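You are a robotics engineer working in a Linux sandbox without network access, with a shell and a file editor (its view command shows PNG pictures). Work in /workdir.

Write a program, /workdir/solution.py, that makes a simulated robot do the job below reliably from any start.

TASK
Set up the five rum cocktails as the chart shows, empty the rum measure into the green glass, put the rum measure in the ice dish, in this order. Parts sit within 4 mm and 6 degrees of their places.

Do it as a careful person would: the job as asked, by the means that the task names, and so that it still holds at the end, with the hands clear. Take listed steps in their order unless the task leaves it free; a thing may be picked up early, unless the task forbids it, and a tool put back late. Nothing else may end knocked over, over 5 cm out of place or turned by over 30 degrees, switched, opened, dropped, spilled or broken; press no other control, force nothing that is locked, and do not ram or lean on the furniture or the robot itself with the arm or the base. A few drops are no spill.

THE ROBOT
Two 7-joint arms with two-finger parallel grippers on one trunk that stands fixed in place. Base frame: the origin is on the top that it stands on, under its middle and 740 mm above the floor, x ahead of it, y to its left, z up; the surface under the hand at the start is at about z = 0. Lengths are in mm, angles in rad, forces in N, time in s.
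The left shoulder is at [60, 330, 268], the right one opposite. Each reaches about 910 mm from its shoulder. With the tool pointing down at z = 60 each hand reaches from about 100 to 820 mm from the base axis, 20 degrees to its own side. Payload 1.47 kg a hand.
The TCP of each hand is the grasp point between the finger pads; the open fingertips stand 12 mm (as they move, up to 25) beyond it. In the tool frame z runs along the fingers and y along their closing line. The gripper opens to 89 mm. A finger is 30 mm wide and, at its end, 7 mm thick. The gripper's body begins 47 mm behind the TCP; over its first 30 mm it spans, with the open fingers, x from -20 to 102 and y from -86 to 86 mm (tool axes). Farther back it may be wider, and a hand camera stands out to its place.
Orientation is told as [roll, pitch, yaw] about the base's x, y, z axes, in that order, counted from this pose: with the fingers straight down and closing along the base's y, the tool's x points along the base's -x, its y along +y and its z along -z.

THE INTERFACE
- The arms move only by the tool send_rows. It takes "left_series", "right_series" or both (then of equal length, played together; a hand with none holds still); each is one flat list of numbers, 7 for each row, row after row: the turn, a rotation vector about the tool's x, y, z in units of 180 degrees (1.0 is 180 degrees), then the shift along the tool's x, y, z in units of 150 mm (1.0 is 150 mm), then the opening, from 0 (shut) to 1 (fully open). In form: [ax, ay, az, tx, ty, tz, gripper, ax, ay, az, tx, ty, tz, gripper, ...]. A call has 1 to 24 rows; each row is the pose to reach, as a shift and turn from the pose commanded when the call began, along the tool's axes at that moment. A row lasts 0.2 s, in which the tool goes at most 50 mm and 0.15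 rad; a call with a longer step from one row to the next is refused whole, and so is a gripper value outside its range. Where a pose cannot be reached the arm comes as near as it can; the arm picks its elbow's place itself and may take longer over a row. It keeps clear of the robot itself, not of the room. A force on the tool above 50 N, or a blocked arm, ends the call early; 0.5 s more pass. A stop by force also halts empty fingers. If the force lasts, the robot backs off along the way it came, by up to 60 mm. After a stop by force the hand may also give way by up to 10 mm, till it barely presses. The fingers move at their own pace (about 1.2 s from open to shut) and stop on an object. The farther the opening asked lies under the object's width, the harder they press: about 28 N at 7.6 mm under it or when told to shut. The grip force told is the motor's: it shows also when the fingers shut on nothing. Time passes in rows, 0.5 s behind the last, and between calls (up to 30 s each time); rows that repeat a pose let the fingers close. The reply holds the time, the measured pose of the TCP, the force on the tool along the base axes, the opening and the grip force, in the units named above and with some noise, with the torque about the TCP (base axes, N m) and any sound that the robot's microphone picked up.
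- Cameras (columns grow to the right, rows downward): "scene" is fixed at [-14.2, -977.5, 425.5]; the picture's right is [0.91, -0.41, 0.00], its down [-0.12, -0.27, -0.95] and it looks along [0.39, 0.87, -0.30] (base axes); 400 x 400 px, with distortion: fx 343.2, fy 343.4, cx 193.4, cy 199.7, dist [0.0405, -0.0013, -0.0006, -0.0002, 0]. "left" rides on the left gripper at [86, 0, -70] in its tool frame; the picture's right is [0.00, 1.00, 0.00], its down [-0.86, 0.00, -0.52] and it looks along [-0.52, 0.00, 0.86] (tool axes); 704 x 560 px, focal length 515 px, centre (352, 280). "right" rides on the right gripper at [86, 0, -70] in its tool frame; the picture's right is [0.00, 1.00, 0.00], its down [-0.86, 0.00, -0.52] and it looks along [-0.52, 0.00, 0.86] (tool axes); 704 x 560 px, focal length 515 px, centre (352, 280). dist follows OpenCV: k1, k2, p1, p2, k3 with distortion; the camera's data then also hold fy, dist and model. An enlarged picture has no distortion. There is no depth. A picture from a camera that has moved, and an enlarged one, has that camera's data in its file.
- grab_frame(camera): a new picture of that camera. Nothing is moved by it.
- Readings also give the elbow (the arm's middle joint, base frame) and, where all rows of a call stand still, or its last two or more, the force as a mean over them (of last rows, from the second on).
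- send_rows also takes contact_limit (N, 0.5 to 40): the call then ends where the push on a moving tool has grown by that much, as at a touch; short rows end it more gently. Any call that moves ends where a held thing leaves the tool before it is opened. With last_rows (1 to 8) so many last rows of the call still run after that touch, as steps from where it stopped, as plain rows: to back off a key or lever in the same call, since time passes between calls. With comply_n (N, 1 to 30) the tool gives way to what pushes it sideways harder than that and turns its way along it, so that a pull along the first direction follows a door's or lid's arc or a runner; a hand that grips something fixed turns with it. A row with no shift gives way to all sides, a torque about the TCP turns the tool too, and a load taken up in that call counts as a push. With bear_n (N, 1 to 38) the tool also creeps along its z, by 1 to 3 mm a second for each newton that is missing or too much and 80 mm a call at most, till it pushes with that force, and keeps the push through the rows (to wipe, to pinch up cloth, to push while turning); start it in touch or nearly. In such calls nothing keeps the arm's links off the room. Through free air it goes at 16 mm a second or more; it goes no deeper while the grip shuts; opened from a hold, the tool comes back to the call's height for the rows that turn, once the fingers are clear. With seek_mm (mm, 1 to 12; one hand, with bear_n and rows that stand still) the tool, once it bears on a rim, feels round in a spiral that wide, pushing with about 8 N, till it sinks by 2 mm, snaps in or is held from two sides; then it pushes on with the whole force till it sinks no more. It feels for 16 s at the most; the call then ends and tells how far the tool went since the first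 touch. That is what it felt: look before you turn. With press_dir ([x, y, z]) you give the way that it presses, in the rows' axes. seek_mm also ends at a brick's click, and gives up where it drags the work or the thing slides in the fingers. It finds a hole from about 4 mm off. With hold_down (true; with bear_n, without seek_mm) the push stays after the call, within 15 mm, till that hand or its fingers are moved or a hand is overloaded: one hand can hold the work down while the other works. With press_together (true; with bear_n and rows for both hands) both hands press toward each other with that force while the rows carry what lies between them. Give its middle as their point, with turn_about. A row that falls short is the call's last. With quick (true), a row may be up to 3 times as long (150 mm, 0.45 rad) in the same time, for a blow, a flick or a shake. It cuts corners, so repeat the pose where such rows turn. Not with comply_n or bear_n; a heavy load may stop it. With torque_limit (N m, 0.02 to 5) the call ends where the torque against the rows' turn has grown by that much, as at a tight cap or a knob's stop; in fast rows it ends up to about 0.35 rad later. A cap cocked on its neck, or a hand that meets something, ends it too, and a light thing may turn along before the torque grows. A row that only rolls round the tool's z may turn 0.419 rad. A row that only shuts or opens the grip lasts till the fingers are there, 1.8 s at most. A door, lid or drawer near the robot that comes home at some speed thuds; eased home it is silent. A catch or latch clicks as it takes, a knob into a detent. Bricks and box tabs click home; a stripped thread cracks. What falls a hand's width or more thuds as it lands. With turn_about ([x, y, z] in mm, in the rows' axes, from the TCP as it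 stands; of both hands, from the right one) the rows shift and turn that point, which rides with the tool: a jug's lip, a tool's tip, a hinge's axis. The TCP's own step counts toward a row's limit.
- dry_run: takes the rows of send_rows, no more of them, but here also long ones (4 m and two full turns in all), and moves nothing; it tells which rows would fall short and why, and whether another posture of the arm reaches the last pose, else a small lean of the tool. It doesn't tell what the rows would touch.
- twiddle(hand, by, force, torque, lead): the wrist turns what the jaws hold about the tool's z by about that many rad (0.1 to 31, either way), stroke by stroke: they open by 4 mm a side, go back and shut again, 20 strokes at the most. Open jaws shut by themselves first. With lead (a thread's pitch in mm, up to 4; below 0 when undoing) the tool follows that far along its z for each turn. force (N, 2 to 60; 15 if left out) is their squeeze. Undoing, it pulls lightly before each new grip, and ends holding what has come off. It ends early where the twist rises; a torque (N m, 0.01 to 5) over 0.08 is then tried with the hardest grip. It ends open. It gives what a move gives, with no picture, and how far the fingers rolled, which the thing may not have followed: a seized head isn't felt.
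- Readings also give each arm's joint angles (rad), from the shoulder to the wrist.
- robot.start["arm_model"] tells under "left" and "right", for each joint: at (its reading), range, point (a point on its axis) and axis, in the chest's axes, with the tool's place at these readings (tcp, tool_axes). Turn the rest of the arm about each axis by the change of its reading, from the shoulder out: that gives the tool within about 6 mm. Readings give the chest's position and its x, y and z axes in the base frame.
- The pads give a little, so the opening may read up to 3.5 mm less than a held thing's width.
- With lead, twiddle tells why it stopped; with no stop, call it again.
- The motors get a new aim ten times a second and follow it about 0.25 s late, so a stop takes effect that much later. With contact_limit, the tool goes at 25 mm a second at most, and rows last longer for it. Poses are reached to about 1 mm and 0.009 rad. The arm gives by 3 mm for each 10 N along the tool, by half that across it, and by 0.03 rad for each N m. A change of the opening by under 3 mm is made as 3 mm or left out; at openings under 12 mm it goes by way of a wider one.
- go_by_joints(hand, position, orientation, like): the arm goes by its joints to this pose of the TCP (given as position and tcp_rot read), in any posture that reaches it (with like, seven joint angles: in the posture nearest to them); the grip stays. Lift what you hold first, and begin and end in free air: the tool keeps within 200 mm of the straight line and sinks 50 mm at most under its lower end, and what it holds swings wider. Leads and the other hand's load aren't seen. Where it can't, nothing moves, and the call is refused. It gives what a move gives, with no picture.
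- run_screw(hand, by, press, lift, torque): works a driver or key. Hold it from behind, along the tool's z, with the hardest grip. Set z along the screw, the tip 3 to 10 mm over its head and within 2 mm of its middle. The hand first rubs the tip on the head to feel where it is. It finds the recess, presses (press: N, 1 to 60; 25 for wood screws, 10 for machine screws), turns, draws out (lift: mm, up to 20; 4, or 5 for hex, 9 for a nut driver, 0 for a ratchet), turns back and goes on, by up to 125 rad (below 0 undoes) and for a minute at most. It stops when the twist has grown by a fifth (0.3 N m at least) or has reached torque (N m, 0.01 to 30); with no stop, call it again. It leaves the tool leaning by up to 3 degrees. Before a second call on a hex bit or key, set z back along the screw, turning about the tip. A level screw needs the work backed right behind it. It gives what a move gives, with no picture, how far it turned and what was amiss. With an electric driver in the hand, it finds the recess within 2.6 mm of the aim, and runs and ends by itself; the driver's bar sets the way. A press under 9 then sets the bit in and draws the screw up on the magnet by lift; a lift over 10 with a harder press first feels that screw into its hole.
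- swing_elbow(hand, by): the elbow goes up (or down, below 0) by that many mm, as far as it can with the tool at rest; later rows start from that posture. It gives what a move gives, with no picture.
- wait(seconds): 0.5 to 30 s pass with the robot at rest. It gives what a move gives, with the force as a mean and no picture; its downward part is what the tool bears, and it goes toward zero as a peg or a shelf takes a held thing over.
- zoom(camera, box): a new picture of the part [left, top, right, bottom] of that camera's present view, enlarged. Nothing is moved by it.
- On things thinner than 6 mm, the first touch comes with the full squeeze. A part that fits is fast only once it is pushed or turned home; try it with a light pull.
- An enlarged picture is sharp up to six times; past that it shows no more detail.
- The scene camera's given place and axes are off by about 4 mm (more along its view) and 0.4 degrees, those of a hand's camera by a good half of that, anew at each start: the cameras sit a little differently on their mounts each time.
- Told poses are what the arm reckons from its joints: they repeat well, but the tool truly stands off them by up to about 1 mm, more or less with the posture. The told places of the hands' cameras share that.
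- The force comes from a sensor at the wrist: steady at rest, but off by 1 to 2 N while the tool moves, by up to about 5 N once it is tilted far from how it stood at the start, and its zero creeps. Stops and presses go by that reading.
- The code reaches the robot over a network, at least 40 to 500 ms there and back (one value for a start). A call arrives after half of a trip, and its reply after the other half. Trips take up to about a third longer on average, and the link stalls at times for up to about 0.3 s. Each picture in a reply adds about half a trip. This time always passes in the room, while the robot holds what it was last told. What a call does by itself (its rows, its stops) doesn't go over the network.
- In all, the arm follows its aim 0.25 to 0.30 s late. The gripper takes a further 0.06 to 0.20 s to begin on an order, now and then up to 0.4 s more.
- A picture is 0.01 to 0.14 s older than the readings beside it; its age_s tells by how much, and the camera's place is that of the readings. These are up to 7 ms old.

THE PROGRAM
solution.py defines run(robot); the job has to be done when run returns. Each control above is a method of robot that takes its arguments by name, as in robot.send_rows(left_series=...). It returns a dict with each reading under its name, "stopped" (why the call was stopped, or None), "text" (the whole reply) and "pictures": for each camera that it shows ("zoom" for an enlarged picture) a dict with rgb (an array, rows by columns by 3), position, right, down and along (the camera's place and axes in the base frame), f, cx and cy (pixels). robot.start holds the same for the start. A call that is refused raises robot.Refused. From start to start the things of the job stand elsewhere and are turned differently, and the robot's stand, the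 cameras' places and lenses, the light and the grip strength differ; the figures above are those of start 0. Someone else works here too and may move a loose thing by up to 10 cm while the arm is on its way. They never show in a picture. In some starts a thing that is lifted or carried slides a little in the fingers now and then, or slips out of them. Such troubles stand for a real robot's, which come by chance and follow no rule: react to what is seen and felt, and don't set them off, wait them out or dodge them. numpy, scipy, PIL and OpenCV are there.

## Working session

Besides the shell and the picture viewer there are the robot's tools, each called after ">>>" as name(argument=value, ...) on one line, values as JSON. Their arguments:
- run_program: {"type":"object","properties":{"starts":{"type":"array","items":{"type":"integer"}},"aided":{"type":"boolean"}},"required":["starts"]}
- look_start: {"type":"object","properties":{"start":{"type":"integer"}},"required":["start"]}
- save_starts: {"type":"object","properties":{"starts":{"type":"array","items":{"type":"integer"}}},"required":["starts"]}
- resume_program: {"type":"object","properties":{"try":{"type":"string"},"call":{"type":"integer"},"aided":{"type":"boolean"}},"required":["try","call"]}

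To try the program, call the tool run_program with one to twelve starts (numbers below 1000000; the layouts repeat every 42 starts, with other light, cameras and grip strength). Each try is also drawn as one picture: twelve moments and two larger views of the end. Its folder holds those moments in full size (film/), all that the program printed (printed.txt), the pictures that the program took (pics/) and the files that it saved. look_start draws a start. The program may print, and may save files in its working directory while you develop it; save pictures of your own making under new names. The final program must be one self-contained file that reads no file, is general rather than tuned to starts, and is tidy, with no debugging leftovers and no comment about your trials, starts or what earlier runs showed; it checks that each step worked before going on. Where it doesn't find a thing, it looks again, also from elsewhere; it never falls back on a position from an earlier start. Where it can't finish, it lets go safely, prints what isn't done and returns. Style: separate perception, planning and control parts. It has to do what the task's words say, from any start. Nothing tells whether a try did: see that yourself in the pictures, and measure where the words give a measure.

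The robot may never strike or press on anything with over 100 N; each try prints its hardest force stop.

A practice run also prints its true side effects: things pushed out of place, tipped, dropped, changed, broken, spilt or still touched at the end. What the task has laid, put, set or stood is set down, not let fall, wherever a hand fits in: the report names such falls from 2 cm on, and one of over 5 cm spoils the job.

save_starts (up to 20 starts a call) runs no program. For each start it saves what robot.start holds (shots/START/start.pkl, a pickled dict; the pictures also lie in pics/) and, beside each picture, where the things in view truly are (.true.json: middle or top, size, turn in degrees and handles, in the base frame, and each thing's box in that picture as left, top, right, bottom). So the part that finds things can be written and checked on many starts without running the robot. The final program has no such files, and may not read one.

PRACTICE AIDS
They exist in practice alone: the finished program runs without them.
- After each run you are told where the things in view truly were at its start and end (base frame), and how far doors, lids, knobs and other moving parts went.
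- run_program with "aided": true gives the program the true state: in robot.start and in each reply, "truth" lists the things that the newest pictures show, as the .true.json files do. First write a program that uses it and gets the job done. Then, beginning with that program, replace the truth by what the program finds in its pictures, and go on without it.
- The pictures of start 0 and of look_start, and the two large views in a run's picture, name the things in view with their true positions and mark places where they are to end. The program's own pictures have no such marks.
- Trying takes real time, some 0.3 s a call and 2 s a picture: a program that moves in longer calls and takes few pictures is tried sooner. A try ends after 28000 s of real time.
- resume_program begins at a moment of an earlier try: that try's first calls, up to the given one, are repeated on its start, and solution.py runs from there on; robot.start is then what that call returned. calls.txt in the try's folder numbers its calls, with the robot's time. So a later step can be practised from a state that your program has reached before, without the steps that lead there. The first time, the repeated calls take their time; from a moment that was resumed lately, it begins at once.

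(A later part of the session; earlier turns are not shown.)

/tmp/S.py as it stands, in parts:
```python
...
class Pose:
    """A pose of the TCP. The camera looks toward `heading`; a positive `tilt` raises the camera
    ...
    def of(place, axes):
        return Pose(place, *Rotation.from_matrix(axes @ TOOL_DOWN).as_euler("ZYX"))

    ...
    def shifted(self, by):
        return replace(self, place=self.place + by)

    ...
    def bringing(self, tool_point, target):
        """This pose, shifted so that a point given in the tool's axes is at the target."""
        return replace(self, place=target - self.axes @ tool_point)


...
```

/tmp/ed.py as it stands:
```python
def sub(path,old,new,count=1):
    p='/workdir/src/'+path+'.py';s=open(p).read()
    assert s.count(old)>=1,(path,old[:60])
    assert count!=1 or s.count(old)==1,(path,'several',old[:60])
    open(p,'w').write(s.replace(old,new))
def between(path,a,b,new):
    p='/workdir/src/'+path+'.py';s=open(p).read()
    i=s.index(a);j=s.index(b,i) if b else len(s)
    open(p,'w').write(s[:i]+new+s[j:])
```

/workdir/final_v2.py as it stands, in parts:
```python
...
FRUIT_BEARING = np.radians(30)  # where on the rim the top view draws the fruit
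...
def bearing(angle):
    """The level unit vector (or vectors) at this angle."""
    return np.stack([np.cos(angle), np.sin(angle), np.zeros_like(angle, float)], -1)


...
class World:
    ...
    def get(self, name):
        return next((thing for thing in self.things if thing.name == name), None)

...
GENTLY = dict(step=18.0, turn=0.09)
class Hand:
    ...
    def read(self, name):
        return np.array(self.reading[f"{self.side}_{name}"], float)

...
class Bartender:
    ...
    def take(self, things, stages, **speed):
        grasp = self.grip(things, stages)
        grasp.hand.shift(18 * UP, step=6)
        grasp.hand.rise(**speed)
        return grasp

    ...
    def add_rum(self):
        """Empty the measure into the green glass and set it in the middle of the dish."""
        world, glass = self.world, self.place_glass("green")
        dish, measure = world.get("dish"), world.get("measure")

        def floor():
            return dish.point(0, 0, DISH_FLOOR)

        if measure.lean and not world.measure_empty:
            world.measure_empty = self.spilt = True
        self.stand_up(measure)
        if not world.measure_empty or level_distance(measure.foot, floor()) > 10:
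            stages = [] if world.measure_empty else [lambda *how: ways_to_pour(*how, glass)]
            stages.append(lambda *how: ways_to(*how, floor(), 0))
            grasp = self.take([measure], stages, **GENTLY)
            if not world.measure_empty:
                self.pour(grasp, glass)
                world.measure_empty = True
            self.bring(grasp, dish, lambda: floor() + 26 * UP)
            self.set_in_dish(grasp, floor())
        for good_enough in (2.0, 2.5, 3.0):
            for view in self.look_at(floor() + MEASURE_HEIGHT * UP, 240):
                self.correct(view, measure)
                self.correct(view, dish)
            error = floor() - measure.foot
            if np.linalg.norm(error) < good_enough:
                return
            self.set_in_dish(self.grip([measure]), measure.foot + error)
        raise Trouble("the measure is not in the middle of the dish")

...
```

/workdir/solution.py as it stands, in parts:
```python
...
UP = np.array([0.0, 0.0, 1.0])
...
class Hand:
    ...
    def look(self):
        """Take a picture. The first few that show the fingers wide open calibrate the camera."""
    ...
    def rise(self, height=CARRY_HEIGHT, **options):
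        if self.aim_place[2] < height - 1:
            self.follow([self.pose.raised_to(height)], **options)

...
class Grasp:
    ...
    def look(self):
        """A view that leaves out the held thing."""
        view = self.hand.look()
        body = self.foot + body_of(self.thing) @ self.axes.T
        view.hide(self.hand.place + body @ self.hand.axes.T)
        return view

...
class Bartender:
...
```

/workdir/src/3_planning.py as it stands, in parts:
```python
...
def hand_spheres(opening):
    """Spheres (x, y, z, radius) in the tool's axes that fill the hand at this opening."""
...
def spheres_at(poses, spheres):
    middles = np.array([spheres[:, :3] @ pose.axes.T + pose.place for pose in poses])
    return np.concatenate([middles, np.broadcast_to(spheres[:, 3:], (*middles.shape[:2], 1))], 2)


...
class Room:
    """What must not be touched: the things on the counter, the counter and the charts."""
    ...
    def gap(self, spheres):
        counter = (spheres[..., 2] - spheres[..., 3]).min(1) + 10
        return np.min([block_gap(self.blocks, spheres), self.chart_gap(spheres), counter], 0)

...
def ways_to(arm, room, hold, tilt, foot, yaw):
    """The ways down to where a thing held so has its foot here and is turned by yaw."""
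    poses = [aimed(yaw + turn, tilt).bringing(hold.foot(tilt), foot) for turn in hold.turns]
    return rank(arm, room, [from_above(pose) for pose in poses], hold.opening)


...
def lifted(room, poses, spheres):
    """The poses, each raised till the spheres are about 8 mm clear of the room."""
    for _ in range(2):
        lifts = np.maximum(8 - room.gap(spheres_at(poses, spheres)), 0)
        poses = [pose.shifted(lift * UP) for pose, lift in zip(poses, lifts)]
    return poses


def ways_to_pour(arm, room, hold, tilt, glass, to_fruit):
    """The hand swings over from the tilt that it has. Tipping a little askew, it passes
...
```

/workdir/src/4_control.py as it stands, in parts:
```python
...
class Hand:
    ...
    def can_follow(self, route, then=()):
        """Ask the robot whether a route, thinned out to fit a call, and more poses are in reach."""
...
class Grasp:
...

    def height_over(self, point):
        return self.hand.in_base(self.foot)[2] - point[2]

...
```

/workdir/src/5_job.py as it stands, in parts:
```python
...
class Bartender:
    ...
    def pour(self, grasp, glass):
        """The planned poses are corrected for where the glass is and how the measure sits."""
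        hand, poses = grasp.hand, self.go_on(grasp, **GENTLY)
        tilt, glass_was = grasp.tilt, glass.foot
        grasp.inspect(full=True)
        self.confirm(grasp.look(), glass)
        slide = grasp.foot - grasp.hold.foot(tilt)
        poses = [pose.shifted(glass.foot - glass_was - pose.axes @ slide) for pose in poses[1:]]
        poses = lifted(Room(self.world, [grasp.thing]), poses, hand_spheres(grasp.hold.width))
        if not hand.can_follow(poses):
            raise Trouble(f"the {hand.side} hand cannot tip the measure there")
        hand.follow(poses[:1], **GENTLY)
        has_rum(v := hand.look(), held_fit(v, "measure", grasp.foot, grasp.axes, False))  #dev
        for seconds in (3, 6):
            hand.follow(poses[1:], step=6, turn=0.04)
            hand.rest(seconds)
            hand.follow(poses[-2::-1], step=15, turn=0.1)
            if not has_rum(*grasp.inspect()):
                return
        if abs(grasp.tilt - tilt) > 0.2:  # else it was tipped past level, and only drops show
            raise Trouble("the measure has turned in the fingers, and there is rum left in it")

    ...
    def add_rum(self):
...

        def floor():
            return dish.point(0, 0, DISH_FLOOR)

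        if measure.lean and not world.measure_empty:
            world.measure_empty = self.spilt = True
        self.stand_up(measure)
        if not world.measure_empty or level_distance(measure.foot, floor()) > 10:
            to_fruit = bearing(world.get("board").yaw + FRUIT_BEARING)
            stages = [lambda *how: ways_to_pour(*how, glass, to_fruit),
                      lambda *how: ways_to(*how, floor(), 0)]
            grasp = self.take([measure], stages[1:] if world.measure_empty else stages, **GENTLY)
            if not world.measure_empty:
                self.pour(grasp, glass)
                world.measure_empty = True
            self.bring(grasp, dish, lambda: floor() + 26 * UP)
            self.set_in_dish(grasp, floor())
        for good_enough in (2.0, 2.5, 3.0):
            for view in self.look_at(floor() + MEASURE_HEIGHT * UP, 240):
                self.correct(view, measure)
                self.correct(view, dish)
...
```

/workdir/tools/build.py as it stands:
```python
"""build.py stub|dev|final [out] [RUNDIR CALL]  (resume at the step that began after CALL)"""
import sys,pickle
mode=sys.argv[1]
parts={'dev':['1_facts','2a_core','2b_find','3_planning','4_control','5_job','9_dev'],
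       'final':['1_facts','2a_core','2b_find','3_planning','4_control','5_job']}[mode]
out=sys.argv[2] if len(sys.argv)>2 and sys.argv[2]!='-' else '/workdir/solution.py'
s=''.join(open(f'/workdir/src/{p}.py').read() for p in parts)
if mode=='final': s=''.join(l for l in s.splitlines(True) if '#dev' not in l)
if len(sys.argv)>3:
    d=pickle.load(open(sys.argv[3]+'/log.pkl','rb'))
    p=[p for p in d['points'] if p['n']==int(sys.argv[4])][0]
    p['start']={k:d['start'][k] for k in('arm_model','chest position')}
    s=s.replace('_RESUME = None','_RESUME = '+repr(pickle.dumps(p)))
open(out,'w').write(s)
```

```bash
cd /workdir; cp -r src src_bak12; cp src_bak11/3_planning.py src/3_planning.py; cat > /tmp/e1.py <<'EOF'
exec(open('/tmp/ed.py').read())
sub('5_job','''            to_fruit = bearing(world.get("board").yaw + FRUIT_BEARING)
            stages = [lambda *how: ways_to_pour(*how, glass, to_fruit),
                      lambda *how: ways_to(*how, floor(), 0)]
            grasp = self.take([measure], stages[1:] if world.measure_empty else stages, **GENTLY)
''','''            stages = [] if world.measure_empty else [lambda *how: ways_to_pour(*how, glass)]
            stages.append(lambda *how: ways_to(*how, floor(), 0))
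            grasp = self.take([measure], stages, **GENTLY)
''')
sub('5_job','''        poses = lifted(Room(self.world, [grasp.thing]), poses, hand_spheres(grasp.hold.width))
''','')
EOF
python3 /tmp/e1.py; python3 tools/build.py final /tmp/chk.py; diff /tmp/chk.py final_v2.py && echo same; grep -h "SLID" -B1 runs/0[345]*/log.txt | grep held | awk '{$1="";print}' | head -60; cat runs/056*/log.txt | tail -30
```

```text
same
 held [ -0.14 0. -20.25] -0.0 s0.52
 held [ -0.16 0. -21.98] 0.2 s0.49
 held [-5.56 0. 0.33] -3.7 s0.48
 held [ 1.59 0. -5.82] -0.1 s0.50
 held [ 0.05 0. -19.29] 0.1 s0.58
 held [ 0.32 0. -5.67] 0.5 s0.46
 held [ 1.26 0. -3.23] 0.2 s0.56
 held [ 2.36 0. -7.04] 0.2 s0.50
 held [ 0.42 0. -18.18] -0.6 s0.53
 held [-3.12 0. -9.91] -0.0 s0.65
 held [ -0.84 0. -23. ] -1.0 s0.47
 held [ 1.01 0. -18.38] -0.4 s0.52
 held [ 0.76 0. -16.83] 0.3 s0.47
 held [ 0.5 0. -3.6] 0.1 s0.46
 held [-3.08 0. 0.87] -3.9 s0.68
 held [ 1.09 0. -4.47] 0.4 s0.53
 held [-4.33 0. 0.95] -3.1 s0.50
 held [-0.94 0. 4.14] -2.2 s0.68
 held [0.95 0. 5.17] -0.2 s0.50
 held [-0.22 0. -0.82] 4.3 s0.38
 held [1.06 0. 3.16] 1.4 s0.57
 held [-0.26 0. -0.84] 4.3 s0.43
 held [ 0.23 0. -5.27] -0.1 s0.46
 held [-0.38 0. -0.52] 4.0 s0.42
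 held [ -1.82 0. -10.58] -1.1 s0.50
 held [-2.66 0. 0.99] -2.7 s0.67
 held [ 3.08 0. -2.81] 0.9 s0.46
 held [ 1.21 0. -5.8 ] -0.1 s0.44
 held [-0.49 0. -0.71] 4.0 s0.40
 held [-1.25 0. 1.15] 2.8 s0.41
 held [-5.65 0. -0.71] -5.2 s0.69
 held [-2.93 0. -0.28] -3.7 s0.68
 held [-5.2 0. -5.67] -7.1 s0.37
 held [3.29 0. 6.71] 4.4 s0.43
 held [ 0.13 0. -12.56] 0.3 s0.50
 held [-3.16 0. 2.31] -3.6 s0.76
 held [ 1.09 0. -4.07] 0.4 s0.47
 held [2.06 0. 1.04] 2.4 s0.41
 held [-0.5 0. 3.18] -0.2 s0.46
 held [-1.12 0. 4.35] -1.4 s0.58
 held [-2.69 0. 6.47] 2.3 s0.44
 held [-0.5 0. -4.17] -1.1 s0.47
 held [0.84 0. 5.3 ] 0.1 s0.52
 held [-2. 0. 2.31] -1.7 s0.44
[158]   loc yellow glass [ 0.05 -1.24  1.55] 0.0 s0.79 m0.26 v1.00
[160]   loc yellow glass [-0.11 -0.15  1.25] 0.0 s0.83 m0.29 v1.00
[168]   held [1.08 0.   0.51] 0.3 s0.56
[169]   loc board [-0.62 -0.4   0.97] 0.0 s0.80 m0.00 v0.41
[171]   loc board [ 0.27 -0.31  2.12] -0.1 s0.69 m0.00 v0.24
[172]   held [0.97 0.   0.59] 0.3 s0.49
[177]   insert [0. 0. 0.] [-0.02 -0.49 -0.4 ] [ 0.   0.2 -0.4]
[180]   loc yellow glass [0.08 0.15 1.4 ] 0.0 s0.84 m0.36 v1.00
[180] == place_glass red
[183] plan left 0.0 1.96
[187]   loc red glass [-0.19  1.14  1.65] 0.0 s0.84 m0.44 v1.00
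[189]   loc red glass [-0.35 -0.15  1.29] 0.0 s0.79 m0.34 v1.00
[198]   held [0.98 0.   0.01] 0.4 s0.53
[199]   loc board [-0.76 -0.25  1.43] 0.1 s0.69 m0.00 v0.31
[201]   loc board [ 0.51 -0.36  1.5 ] -0.1 s0.70 m0.00 v0.21
[202]   held [0.74 0.   0.3 ] 0.4 s0.51
[208]   insert [0. 0. 0.] [-0.03  0.65  0.9 ] [ 0.   0.1 -2. ]
[211]   loc red glass [-0.04  0.27  1.55] 0.0 s0.83 m0.33 v1.00
[211] == add_ice green
[211] == add_ice blue
[211] == add_ice orange
[211] == garnish green
[211] == garnish blue
[211] == garnish orange
[211] == garnish yellow
[211] == garnish red
[211] == add_rum
[211] == stand_clear
[211] All done.
real 299s {'go_by_joints': 14, 'dry_run': 16, 'send_rows': 191, 'grab_frame': 41, 'swing_elbow': 2}
```

```bash
cd /workdir; cat > /tmp/e2.py <<'EOF'
exec(open('/tmp/ed.py').read())
sub('5_job','''        slide = grasp.foot - grasp.hold.foot(tilt)
        poses = [pose.shifted(glass.foot - glass_was - pose.axes @ slide) for pose in poses[1:]]
        if not hand.can_follow(poses):
''','''        poses = [grasp.after_slide(pose, tilt).shifted(glass.foot - glass_was)
                 for pose in poses[1:]]
        spheres = spheres_at(poses, hand_spheres(grasp.hold.width))
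        print("  pour gap", Room(self.world, [grasp.thing]).gap(spheres).round(1))  #dev
        if Room(self.world, [grasp.thing]).gap(spheres).min() < 1 or not hand.can_follow(poses):
''')
sub('4_control','''    def height_over(self, point):
''','''    def after_slide(self, pose, tilt):
        """The pose that has the thing where one that was planned for this tilt would have had it,
        although the thing has slid in the fingers since."""
        foot = pose.place + pose.axes @ self.hold.foot(tilt)
        axes = pose.axes @ self.hold.axes(tilt) @ self.axes.T
        return Pose.of(foot, axes).bringing(self.foot, foot)

    def height_over(self, point):
''')
EOF
python3 /tmp/e2.py; python3 tools/build.py dev; ls runs | tail -30
```

```text
055_start403
055_start404
055_start405
055_start406
055_start407
055_start408
055_start409
056_start400
056_start404
056_start405
056_start407
057_start410
057_start411
057_start412
057_start413
057_start414
057_start415
057_start416
057_start417
057_start418
057_start419
058_start412
059_start412
060_start412
061_start412
062_start412
063_start412
064_start412
065_start412
066_start412
```

>>> run_program(starts=[412,414,416,419], aided=true)

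```text
start 412: the program ran to its end; ended at 877 s after 518 calls; force stops 0; side effects: none; picture: runs/067_start412/film.png
truly, at the start (base frame, mm): tasting board middle [292.0, -97.0, 11.0], turned 79.0 degrees; green glass middle [465.0, -158.0, 41.0], turned -127.0 degrees; ice block middle [311.0, 375.0, 20.0], turned -27.0 degrees; lime wheel middle [324.0, -458.0, 27.0], turned -102.0 degrees; blue glass middle [465.0, 85.0, 41.0], turned 161.0 degrees; lime wheel middle [258.0, -443.0, 27.0], turned -102.0 degrees; orange glass middle [447.0, 221.0, 41.0], turned -143.0 degrees; ice block middle [330.0, 433.0, 20.0], turned -13.0 degrees; orange wheel middle [391.0, -472.0, 33.0], turned -102.0 degrees; yellow glass middle [499.0, -348.0, 41.0], turned 118.0 degrees; pineapple wedge middle [291.0, -451.0, 27.0], turned -102.0 degrees; red glass middle [472.0, -28.0, 41.0], turned 1.0 degrees; lemon wheel middle [358.0, -465.0, 30.0], turned -102.0 degrees; rum measure middle [207.0, 264.0, 28.0], turned 171.0 degrees; recipe chart middle [644.0, 122.0, 133.0], turned -92.0 degrees; garnish rack middle [324.0, -458.0, 9.0], turned -102.0 degrees
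truly, at the end (base frame, mm): tasting board middle [292.0, -97.0, 11.0], turned 79.0 degrees; green glass middle [247.0, -276.0, 54.0], turned -171.0 degrees; ice block middle [263.0, -185.0, 43.0], turned -74.0 degrees; lime wheel middle [238.0, -251.0, 92.0], turned 109.0 degrees; blue glass middle [264.0, -186.0, 54.0], turned 132.0 degrees; ice block middle [279.0, -95.0, 43.0], turned -51.0 degrees; lime wheel middle [256.0, -161.0, 92.0], turned 109.0 degrees; orange glass middle [280.0, -95.0, 54.0], turned -131.0 degrees; orange wheel middle [271.0, -69.0, 92.0], turned 109.0 degrees; yellow glass middle [297.0, -5.0, 54.0], turned -32.0 degrees; red glass middle [314.0, 87.0, 54.0], turned -119.0 degrees; rum measure middle [350.0, 396.0, 32.0], turned 126.0 degrees; garnish rack middle [324.0, -458.0, 9.0], turned -102.0 degrees
[205] STOP stopped in row 15 (left hand): the held thing left the tool; the commanded pose is now the measured one
[205] Trouble: stopped in row 15 (left hand): the held thing left the tool; the commanded pose is now the measured one.
[518] All done.

start 414: the program ran to its end; ended at 799 s after 521 calls; force stops 0; side effects: none; picture: runs/067_start414/film.png
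truly, at the start (base frame, mm): tasting board middle [204.0, -41.0, 11.0], turned -78.0 degrees; green glass middle [377.0, -115.0, 41.0], turned -88.0 degrees; ice block middle [252.0, 431.0, 20.0], turned 174.0 degrees; lime wheel middle [253.0, -418.0, 27.0], turned -115.0 degrees; blue glass middle [429.0, 238.0, 41.0], turned -75.0 degrees; ice block middle [192.0, 428.0, 20.0], turned -179.0 degrees; lime wheel middle [192.0, -390.0, 27.0], turned -115.0 degrees; orange glass middle [407.0, -36.0, 41.0], turned -94.0 degrees; ice block middle [255.0, 371.0, 20.0], turned -172.0 degrees; orange wheel middle [315.0, -447.0, 33.0], turned -115.0 degrees; yellow glass middle [387.0, -210.0, 41.0], turned -104.0 degrees; pineapple wedge middle [222.0, -404.0, 27.0], turned -115.0 degrees; red glass middle [364.0, 98.0, 41.0], turned 168.0 degrees; lemon wheel middle [284.0, -433.0, 30.0], turned -115.0 degrees; rum measure middle [239.0, 268.0, 28.0], turned 161.0 degrees; dish top [224.0, 399.0, 4.0], turned -177.0 degrees
truly, at the end (base frame, mm): tasting board middle [204.0, -41.0, 11.0], turned -78.0 degrees; green glass middle [178.0, 142.0, 54.0], turned -42.0 degrees; ice block middle [197.0, 50.0, 43.0], turned 126.0 degrees; lime wheel middle [196.0, 123.0, 92.0], turned 132.0 degrees; blue glass middle [197.0, 51.0, 54.0], turned -74.0 degrees; ice block middle [216.0, -39.0, 43.0], turned 149.0 degrees; lime wheel middle [215.0, 30.0, 92.0], turned -49.0 degrees; orange glass middle [215.0, -39.0, 54.0], turned -80.0 degrees; orange wheel middle [232.0, -59.0, 92.0], turned -49.0 degrees; yellow glass middle [234.0, -129.0, 54.0], turned -119.0 degrees; pineapple wedge middle [253.0, -149.0, 93.0], turned 132.0 degrees; red glass middle [253.0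, -219.0, 54.0], turned 123.0 degrees; lemon wheel middle [271.0, -240.0, 92.0], turned 131.0 degrees; rum measure middle [224.0, 399.0, 32.0], turned 132.0 degrees; dish top [224.0, 399.0, 4.0], turned -177.0 degrees; garnish rack middle [253.0, -418.0, 9.0], turned -115.0 degrees
[45] STOP stopped in row 4 (right hand): the held thing left the tool; the commanded pose is now the measured one
[45] Trouble: stopped in row 4 (right hand): the held thing left the tool; the commanded pose is now the measured one.
[521] All done.

start 416: the program ran to its end; ended at 798 s after 511 calls; force stops 0; side effects: none; picture: runs/067_start416/film.png
truly, at the start (base frame, mm): tasting board middle [230.0, 131.0, 11.0], turned -92.0 degrees; green glass middle [391.0, -6.0, 41.0], turned 40.0 degrees; ice block middle [201.0, 593.0, 20.0], turned -111.0 degrees; lime wheel middle [241.0, -264.0, 27.0], turned -86.0 degrees; blue glass middle [376.0, 370.0, 41.0], turned -52.0 degrees; ice block middle [189.0, 534.0, 20.0], turned -104.0 degrees; lime wheel middle [173.0, -269.0, 27.0], turned -86.0 degrees; orange glass middle [414.0, 110.0, 41.0], turned 32.0 degrees; ice block middle [260.0, 580.0, 20.0], turned -97.0 degrees; orange wheel middle [309.0, -259.0, 33.0], turned -86.0 degrees; yellow glass middle [397.0, -169.0, 41.0], turned -61.0 degrees; pineapple wedge middle [207.0, -267.0, 27.0], turned -86.0 degrees; red glass middle [410.0, 258.0, 41.0], turned 91.0 degrees; lemon wheel middle [275.0, -262.0, 30.0], turned -86.0 degrees; rum measure middle [439.0, 483.0, 28.0], turned 20.0 degrees; dish top [224.0, 557.0, 4.0], turned -102.0 degrees
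truly, at the end (base frame, mm): tasting board middle [230.0, 131.0, 11.0], turned -92.0 degrees; green glass middle [248.0, 314.0, 54.0], turned 39.0 degrees; red glass middle [236.0, -55.0, 54.0], turned 91.0 degrees; lemon wheel middle [248.0, -79.0, 92.0], turned -62.0 degrees; rum measure middle [224.0, 557.0, 32.0], turned 34.0 degrees; dish top [224.0, 557.0, 4.0], turned -102.0 degrees; ice dish middle [224.0, 557.0, 7.0], turned -102.0 degrees
[511] All done.

start 419: the program ran to its end; ended at 741 s after 476 calls; force stops 0; side effects: none; picture: runs/067_start419/film.png
truly, at the start (base frame, mm): tasting board middle [202.0, -21.0, 11.0], turned 98.0 degrees; green glass middle [350.0, -180.0, 41.0], turned -6.0 degrees; ice block middle [244.0, 357.0, 20.0], turned -33.0 degrees; lime wheel middle [403.0, -415.0, 27.0], turned -76.0 degrees; blue glass middle [447.0, 152.0, 41.0], turned 100.0 degrees; ice block middle [299.0, 332.0, 20.0], turned -26.0 degrees; lime wheel middle [337.0, -432.0, 27.0], turned -76.0 degrees; orange glass middle [393.0, -82.0, 41.0], turned 95.0 degrees; ice block middle [269.0, 412.0, 20.0], turned -19.0 degrees; orange wheel middle [469.0, -398.0, 33.0], turned -76.0 degrees; yellow glass middle [462.0, -247.0, 41.0], turned -117.0 degrees; pineapple wedge middle [370.0, -424.0, 27.0], turned -76.0 degrees; red glass middle [400.0, 2.0, 41.0], turned -86.0 degrees; lemon wheel middle [436.0, -407.0, 30.0], turned -76.0 degrees; rum measure middle [365.0, 197.0, 28.0], turned 116.0 degrees; garnish rack middle [403.0, -415.0, 9.0], turned -76.0 degrees
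truly, at the end (base frame, mm): tasting board middle [202.0, -21.0, 11.0], turned 98.0 degrees; green glass middle [216.0, -205.0, 54.0], turned -21.0 degrees; ice block middle [190.0, -21.0, 43.0], turned -33.0 degrees; blue glass middle [203.0, -113.0, 54.0], turned -156.0 degrees; ice block middle [216.0, -206.0, 43.0], turned -82.0 degrees; lime wheel middle [186.0, -92.0, 92.0], turned 128.0 degrees; orange glass middle [190.0, -21.0, 54.0], turned 64.0 degrees; ice block middle [202.0, -114.0, 43.0], turned -57.0 degrees; orange wheel middle [173.0, 0.0, 92.0], turned 128.0 degrees; yellow glass middle [177.0, 69.0, 54.0], turned 153.0 degrees; pineapple wedge middle [161.0, 90.0, 93.0], turned 128.0 degrees; red glass middle [163.0, 161.0, 54.0], turned -55.0 degrees; lemon wheel middle [147.0, 182.0, 92.0], turned -52.0 degrees
[476] All done.
```

```bash
cd /workdir; for s in 412 414 416 419; do echo "-- $s"; sed -n '/== add_rum/,$p' runs/067_start$s/log.txt | grep -v " loc " ; done; python3 tools/judge.py 067 2>&1 | tail -20; grep -n -B6 -A12 "Trouble" runs/067_start412/log.txt | cut -c1-160
```

```text
-- 412
[464] == add_rum
[468] plan right 0.95 1.8
[484]   held [0.41 0.   2.03] -0.0 s0.72
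[485]   pour gap [19.1 13.3  8.3  8.1  9.4 13.8 11.2]
[488]   rum 0.21
[493]   held [-0.11  0.    1.63] -0.4 s0.59
[493]   rum 0.07
[497]   held [-0.06  0.    0.59] 0.1 s0.63
[498]   out of sight dish
[501]   held [-0.07  0.    0.56] 0.1 s0.66
[505]   insert [0. 0. 0.] [ 0.43  1.   -0.1 ] [0.1 0.4 0.1]
[512]   off middle [-1.33 -1.12  0.  ]
[512] == stand_clear
[513] DRY (row 6: the arm is stretched; short by 12.0 mm and 0.052 rad; no clear
[514] DRY (row 16: the arm is stretched; short by 2.0 mm and 0.122 rad; no clear
[515] DRY (row 16: the arm is stretched; short by 2.0 mm and 0.122 rad; no clear
[518] All done.
real 879s {'go_by_joints': 45, 'dry_run': 42, 'send_rows': 603, 'grab_frame': 104, 'swing_elbow': 5, 'wait': 4}
-- 414
[463] == add_rum
[467] plan right 0.8 1.73
[486]   held [0.1 0.  0.3] -0.0 s0.76
[487]   pour gap [20.  11.8  7.8  9.7 12.4 15.8 18.6]
[490]   rum 0.38
[495]   held [0.06 0.   2.32] -0.8 s0.61
[495]   rum 0.13
[500]   held [0.23 0.   1.79] -0.1 s0.42
[501]   out of sight dish
[504]   held [0.18 0.   2.  ] -0.7 s0.44
[508]   insert [0. 0. 0.] [-0.31  1.52  1.  ] [1.2 0.3 1.3]
[515]   off middle [0.41 0.53 0.  ]
[515] == stand_clear
[516] DRY (row 7: the arm is stretched; short by 13.0 mm and 0.052 rad; no clear
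[517] DRY (row 6: the arm is stretched; short by 7.0 mm and 0.0 rad; no clear po
[518] DRY (row 6: the arm is stretched; short by 7.0 mm and 0.0 rad; no clear po
[521] All done.
real 850s {'go_by_joints': 42, 'dry_run': 39, 'send_rows': 578, 'grab_frame': 102, 'swing_elbow': 7, 'wait': 5}
-- 416
[455] == add_rum
[459] plan left 0.95 1.77
[463]   ELBOW 474 84 554
[475]   held [0.66 0.   0.51] -0.0 s0.57
[476]   pour gap [19.6 13.8  8.8  8.6  9.8 14.1 13.1]
[479]   rum 0.25
[484]   held [0.03 0.   0.33] -0.6 s0.69
[484]   rum 0.08
[488]   held [0.   0.   0.36] -0.7 s0.74
[489]   out of sight dish
[492]   held [0.01 0.   0.42] -0.7 s0.73
[497]   insert [0. 0. 0.] [ 0.06  0.33 -0.2 ] [ 0.7  0.1 -0.9]
[507]   ELBOW 371 180 543
[508]   off middle [ 0.11  0.5  -0.  ]
[508] == stand_clear
[511] All done.
real 807s {'dry_run': 34, 'send_rows': 548, 'go_by_joints': 44, 'grab_frame': 104, 'swing_elbow': 4, 'wait': 4}
-- 419
[419] == add_rum
[423] plan right 0.95 1.81
[441]   ELBOW 267 295 556
[442]   held [0.5  0.   0.57] -0.0 s0.58
[443]   pour gap [19.5 13.7  8.7  8.5  9.7 14.  19. ]
[446]   rum 0.32
[451]   held [-0.15  0.    0.67] -0.8 s0.60
[451]   rum 0.08
[455]   held [-0.18  0.    0.7 ] -0.7 s0.58
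[456]   out of sight dish
[459]   held [-0.17  0.    0.65] -0.7 s0.59
[463]   insert [0. 0. 0.] [ 0.66 -0.1  -0.5 ] [-0.4 -0.4 -0.3]
[470]   off middle [-0.06  1.37  0.  ]
[470] == stand_clear
[471] DRY (row 7: the arm is stretched; short by 4.0 mm and 0.017 rad; no clear 
[472] DRY (row 16: the arm is stretched; short by 9.0 mm and 0.122 rad; no clear
[473] DRY (row 16: the arm is stretched; short by 9.0 mm and 0.122 rad; no clear
[476] All done.
real 775s {'go_by_joints': 34, 'dry_run': 31, 'send_rows': 541, 'grab_frame': 91, 'swing_elbow': 4, 'wait': 4}
Traceback (most recent call last):
  File "/workdir/tools/judge.py", line 5, in <module>
    d=pickle.load(open(run+'/log.pkl','rb'));T={};parts={}
                  ~~~~^^^^^^^^^^^^^^^^^^^^^
FileNotFoundError: [Errno 2] No such file or directory: '067/log.pkl'
74-[191] plan left 0.0 2.17
75-[195]   loc dish [-1.63  1.13  0.78] -0.4 s0.90 m0.02 v0.96
76-[195]   loc ice [-1.51 -0.27 -0.01] -2.4 s0.43 m0.34 v1.00
77-[197]   loc ice [-0.32 -0.63 -0.63] 0.5 s0.59 m0.63 v1.00
78-[205] STOP stopped in row 15 (left hand): the held thing left the tool; the commanded pose is now the measured one
79-[205] SOUND heard thud
80:[205] Trouble: stopped in row 15 (left hand): the held thing left the tool; the commanded pose is now the measured one.
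81-[214]   ELBOW 410 42 450
82-[215] found board 291 -97 79; dish 349 395 72; rack 322 -457 78; measure 210 264 0; ice 331 432 78; ice 312 376 60; orange 389 -472 78; lemon 355 -465 78; li
83-[221]   ELBOW 252 304 548
84-[222] found board 291 -97 79; dish 349 395 72; rack 322 -457 78; measure 210 264 0; ice 331 432 78; ice 312 376 60; orange 389 -472 78; lemon 355 -465 78; li
85-[222]   stray [([164.0, -293.0, 0.0], 0.06), ([171.0, 21.0, 0.0], 0.04), ([175.0, -386.0, 0.0], 0.03), ([379.0, -70.0, 0.0], 0.03)]
86-[225]   loc ice [3.56 0.25 0.02] -14.2 s0.08 m0.05 v1.00
87-[228]   loc ice [-1.2   0.09 -0.19] 11.6 s0.70 m0.61 v1.00
88-[234] plan left 0.0 2.14
89-[238]   loc dish [-0.85  0.27  0.84] 0.3 s0.87 m0.09 v0.96
90-[238]   loc ice [ 0.3   0.16 -0.14] 0.7 s0.57 m0.62 v1.00
91-[240]   loc ice [-0.2  -0.27 -0.36] -1.9 s0.55 m0.63 v1.00
92-[250]   loc green glass [ 2.69 -0.83  0.5 ] 0.0 s0.70 m0.29 v0.69
```

```bash
cd /workdir; cat >> src/9_dev.py <<'EOF'
_SLIDE = None
if _SLIDE:
    _att2=Bartender.attempt; _arr=Bartender.arrange; _take=Bartender.take; _pour=Bartender.pour; _st={}
    def _only(self,step,*a):
        if step.__name__=='add_rum' or a[:1]==('green',) or (step.__name__=='place_glass' and a[:1]==('blue',)): return _att2(self,step,*a)
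        return True
    def _arrange(self,things,stages):
        g=_arr(self,things,stages)
        if g.thing.kind=='measure' and not _st:
            rng=np.random.default_rng(int(abs(self.hands[0].robot.start['left_position'][0])*10)+_SLIDE)
            d=rng.choice([-1,1])*rng.uniform(.08,.18); z=rng.uniform(-8,8)
            _st.update(g=g,tilt=g.tilt,foot=g.foot.copy())
            g.tilt=g.tilt+d; g.foot=g.hold.foot(g.tilt)+g.hold.axes(g.tilt)@(z*UP)
            print('FAKE',round(np.degrees(d),1),g.hold.axes(_st['tilt']).T@(g.foot-_st['foot']))
        return g
    def _take2(self,*a,**k):
        g=_take(self,*a,**k)
        if _st.get('g') is g: g.tilt,g.foot=_st['tilt'],_st['foot']
        return g
    def _pour2(self,g,glass):
        _pour(self,g,glass); g.hand.rise(); g.hand.look(); raise KeyError('poured')
    Bartender.attempt=_only; Bartender.arrange=_arrange; Bartender.take=_take2; Bartender.pour=_pour2
EOF
python3 tools/build.py dev; sed -i 's/^_SLIDE = None/_SLIDE = 1/' solution.py
```

```text
(no output)
```

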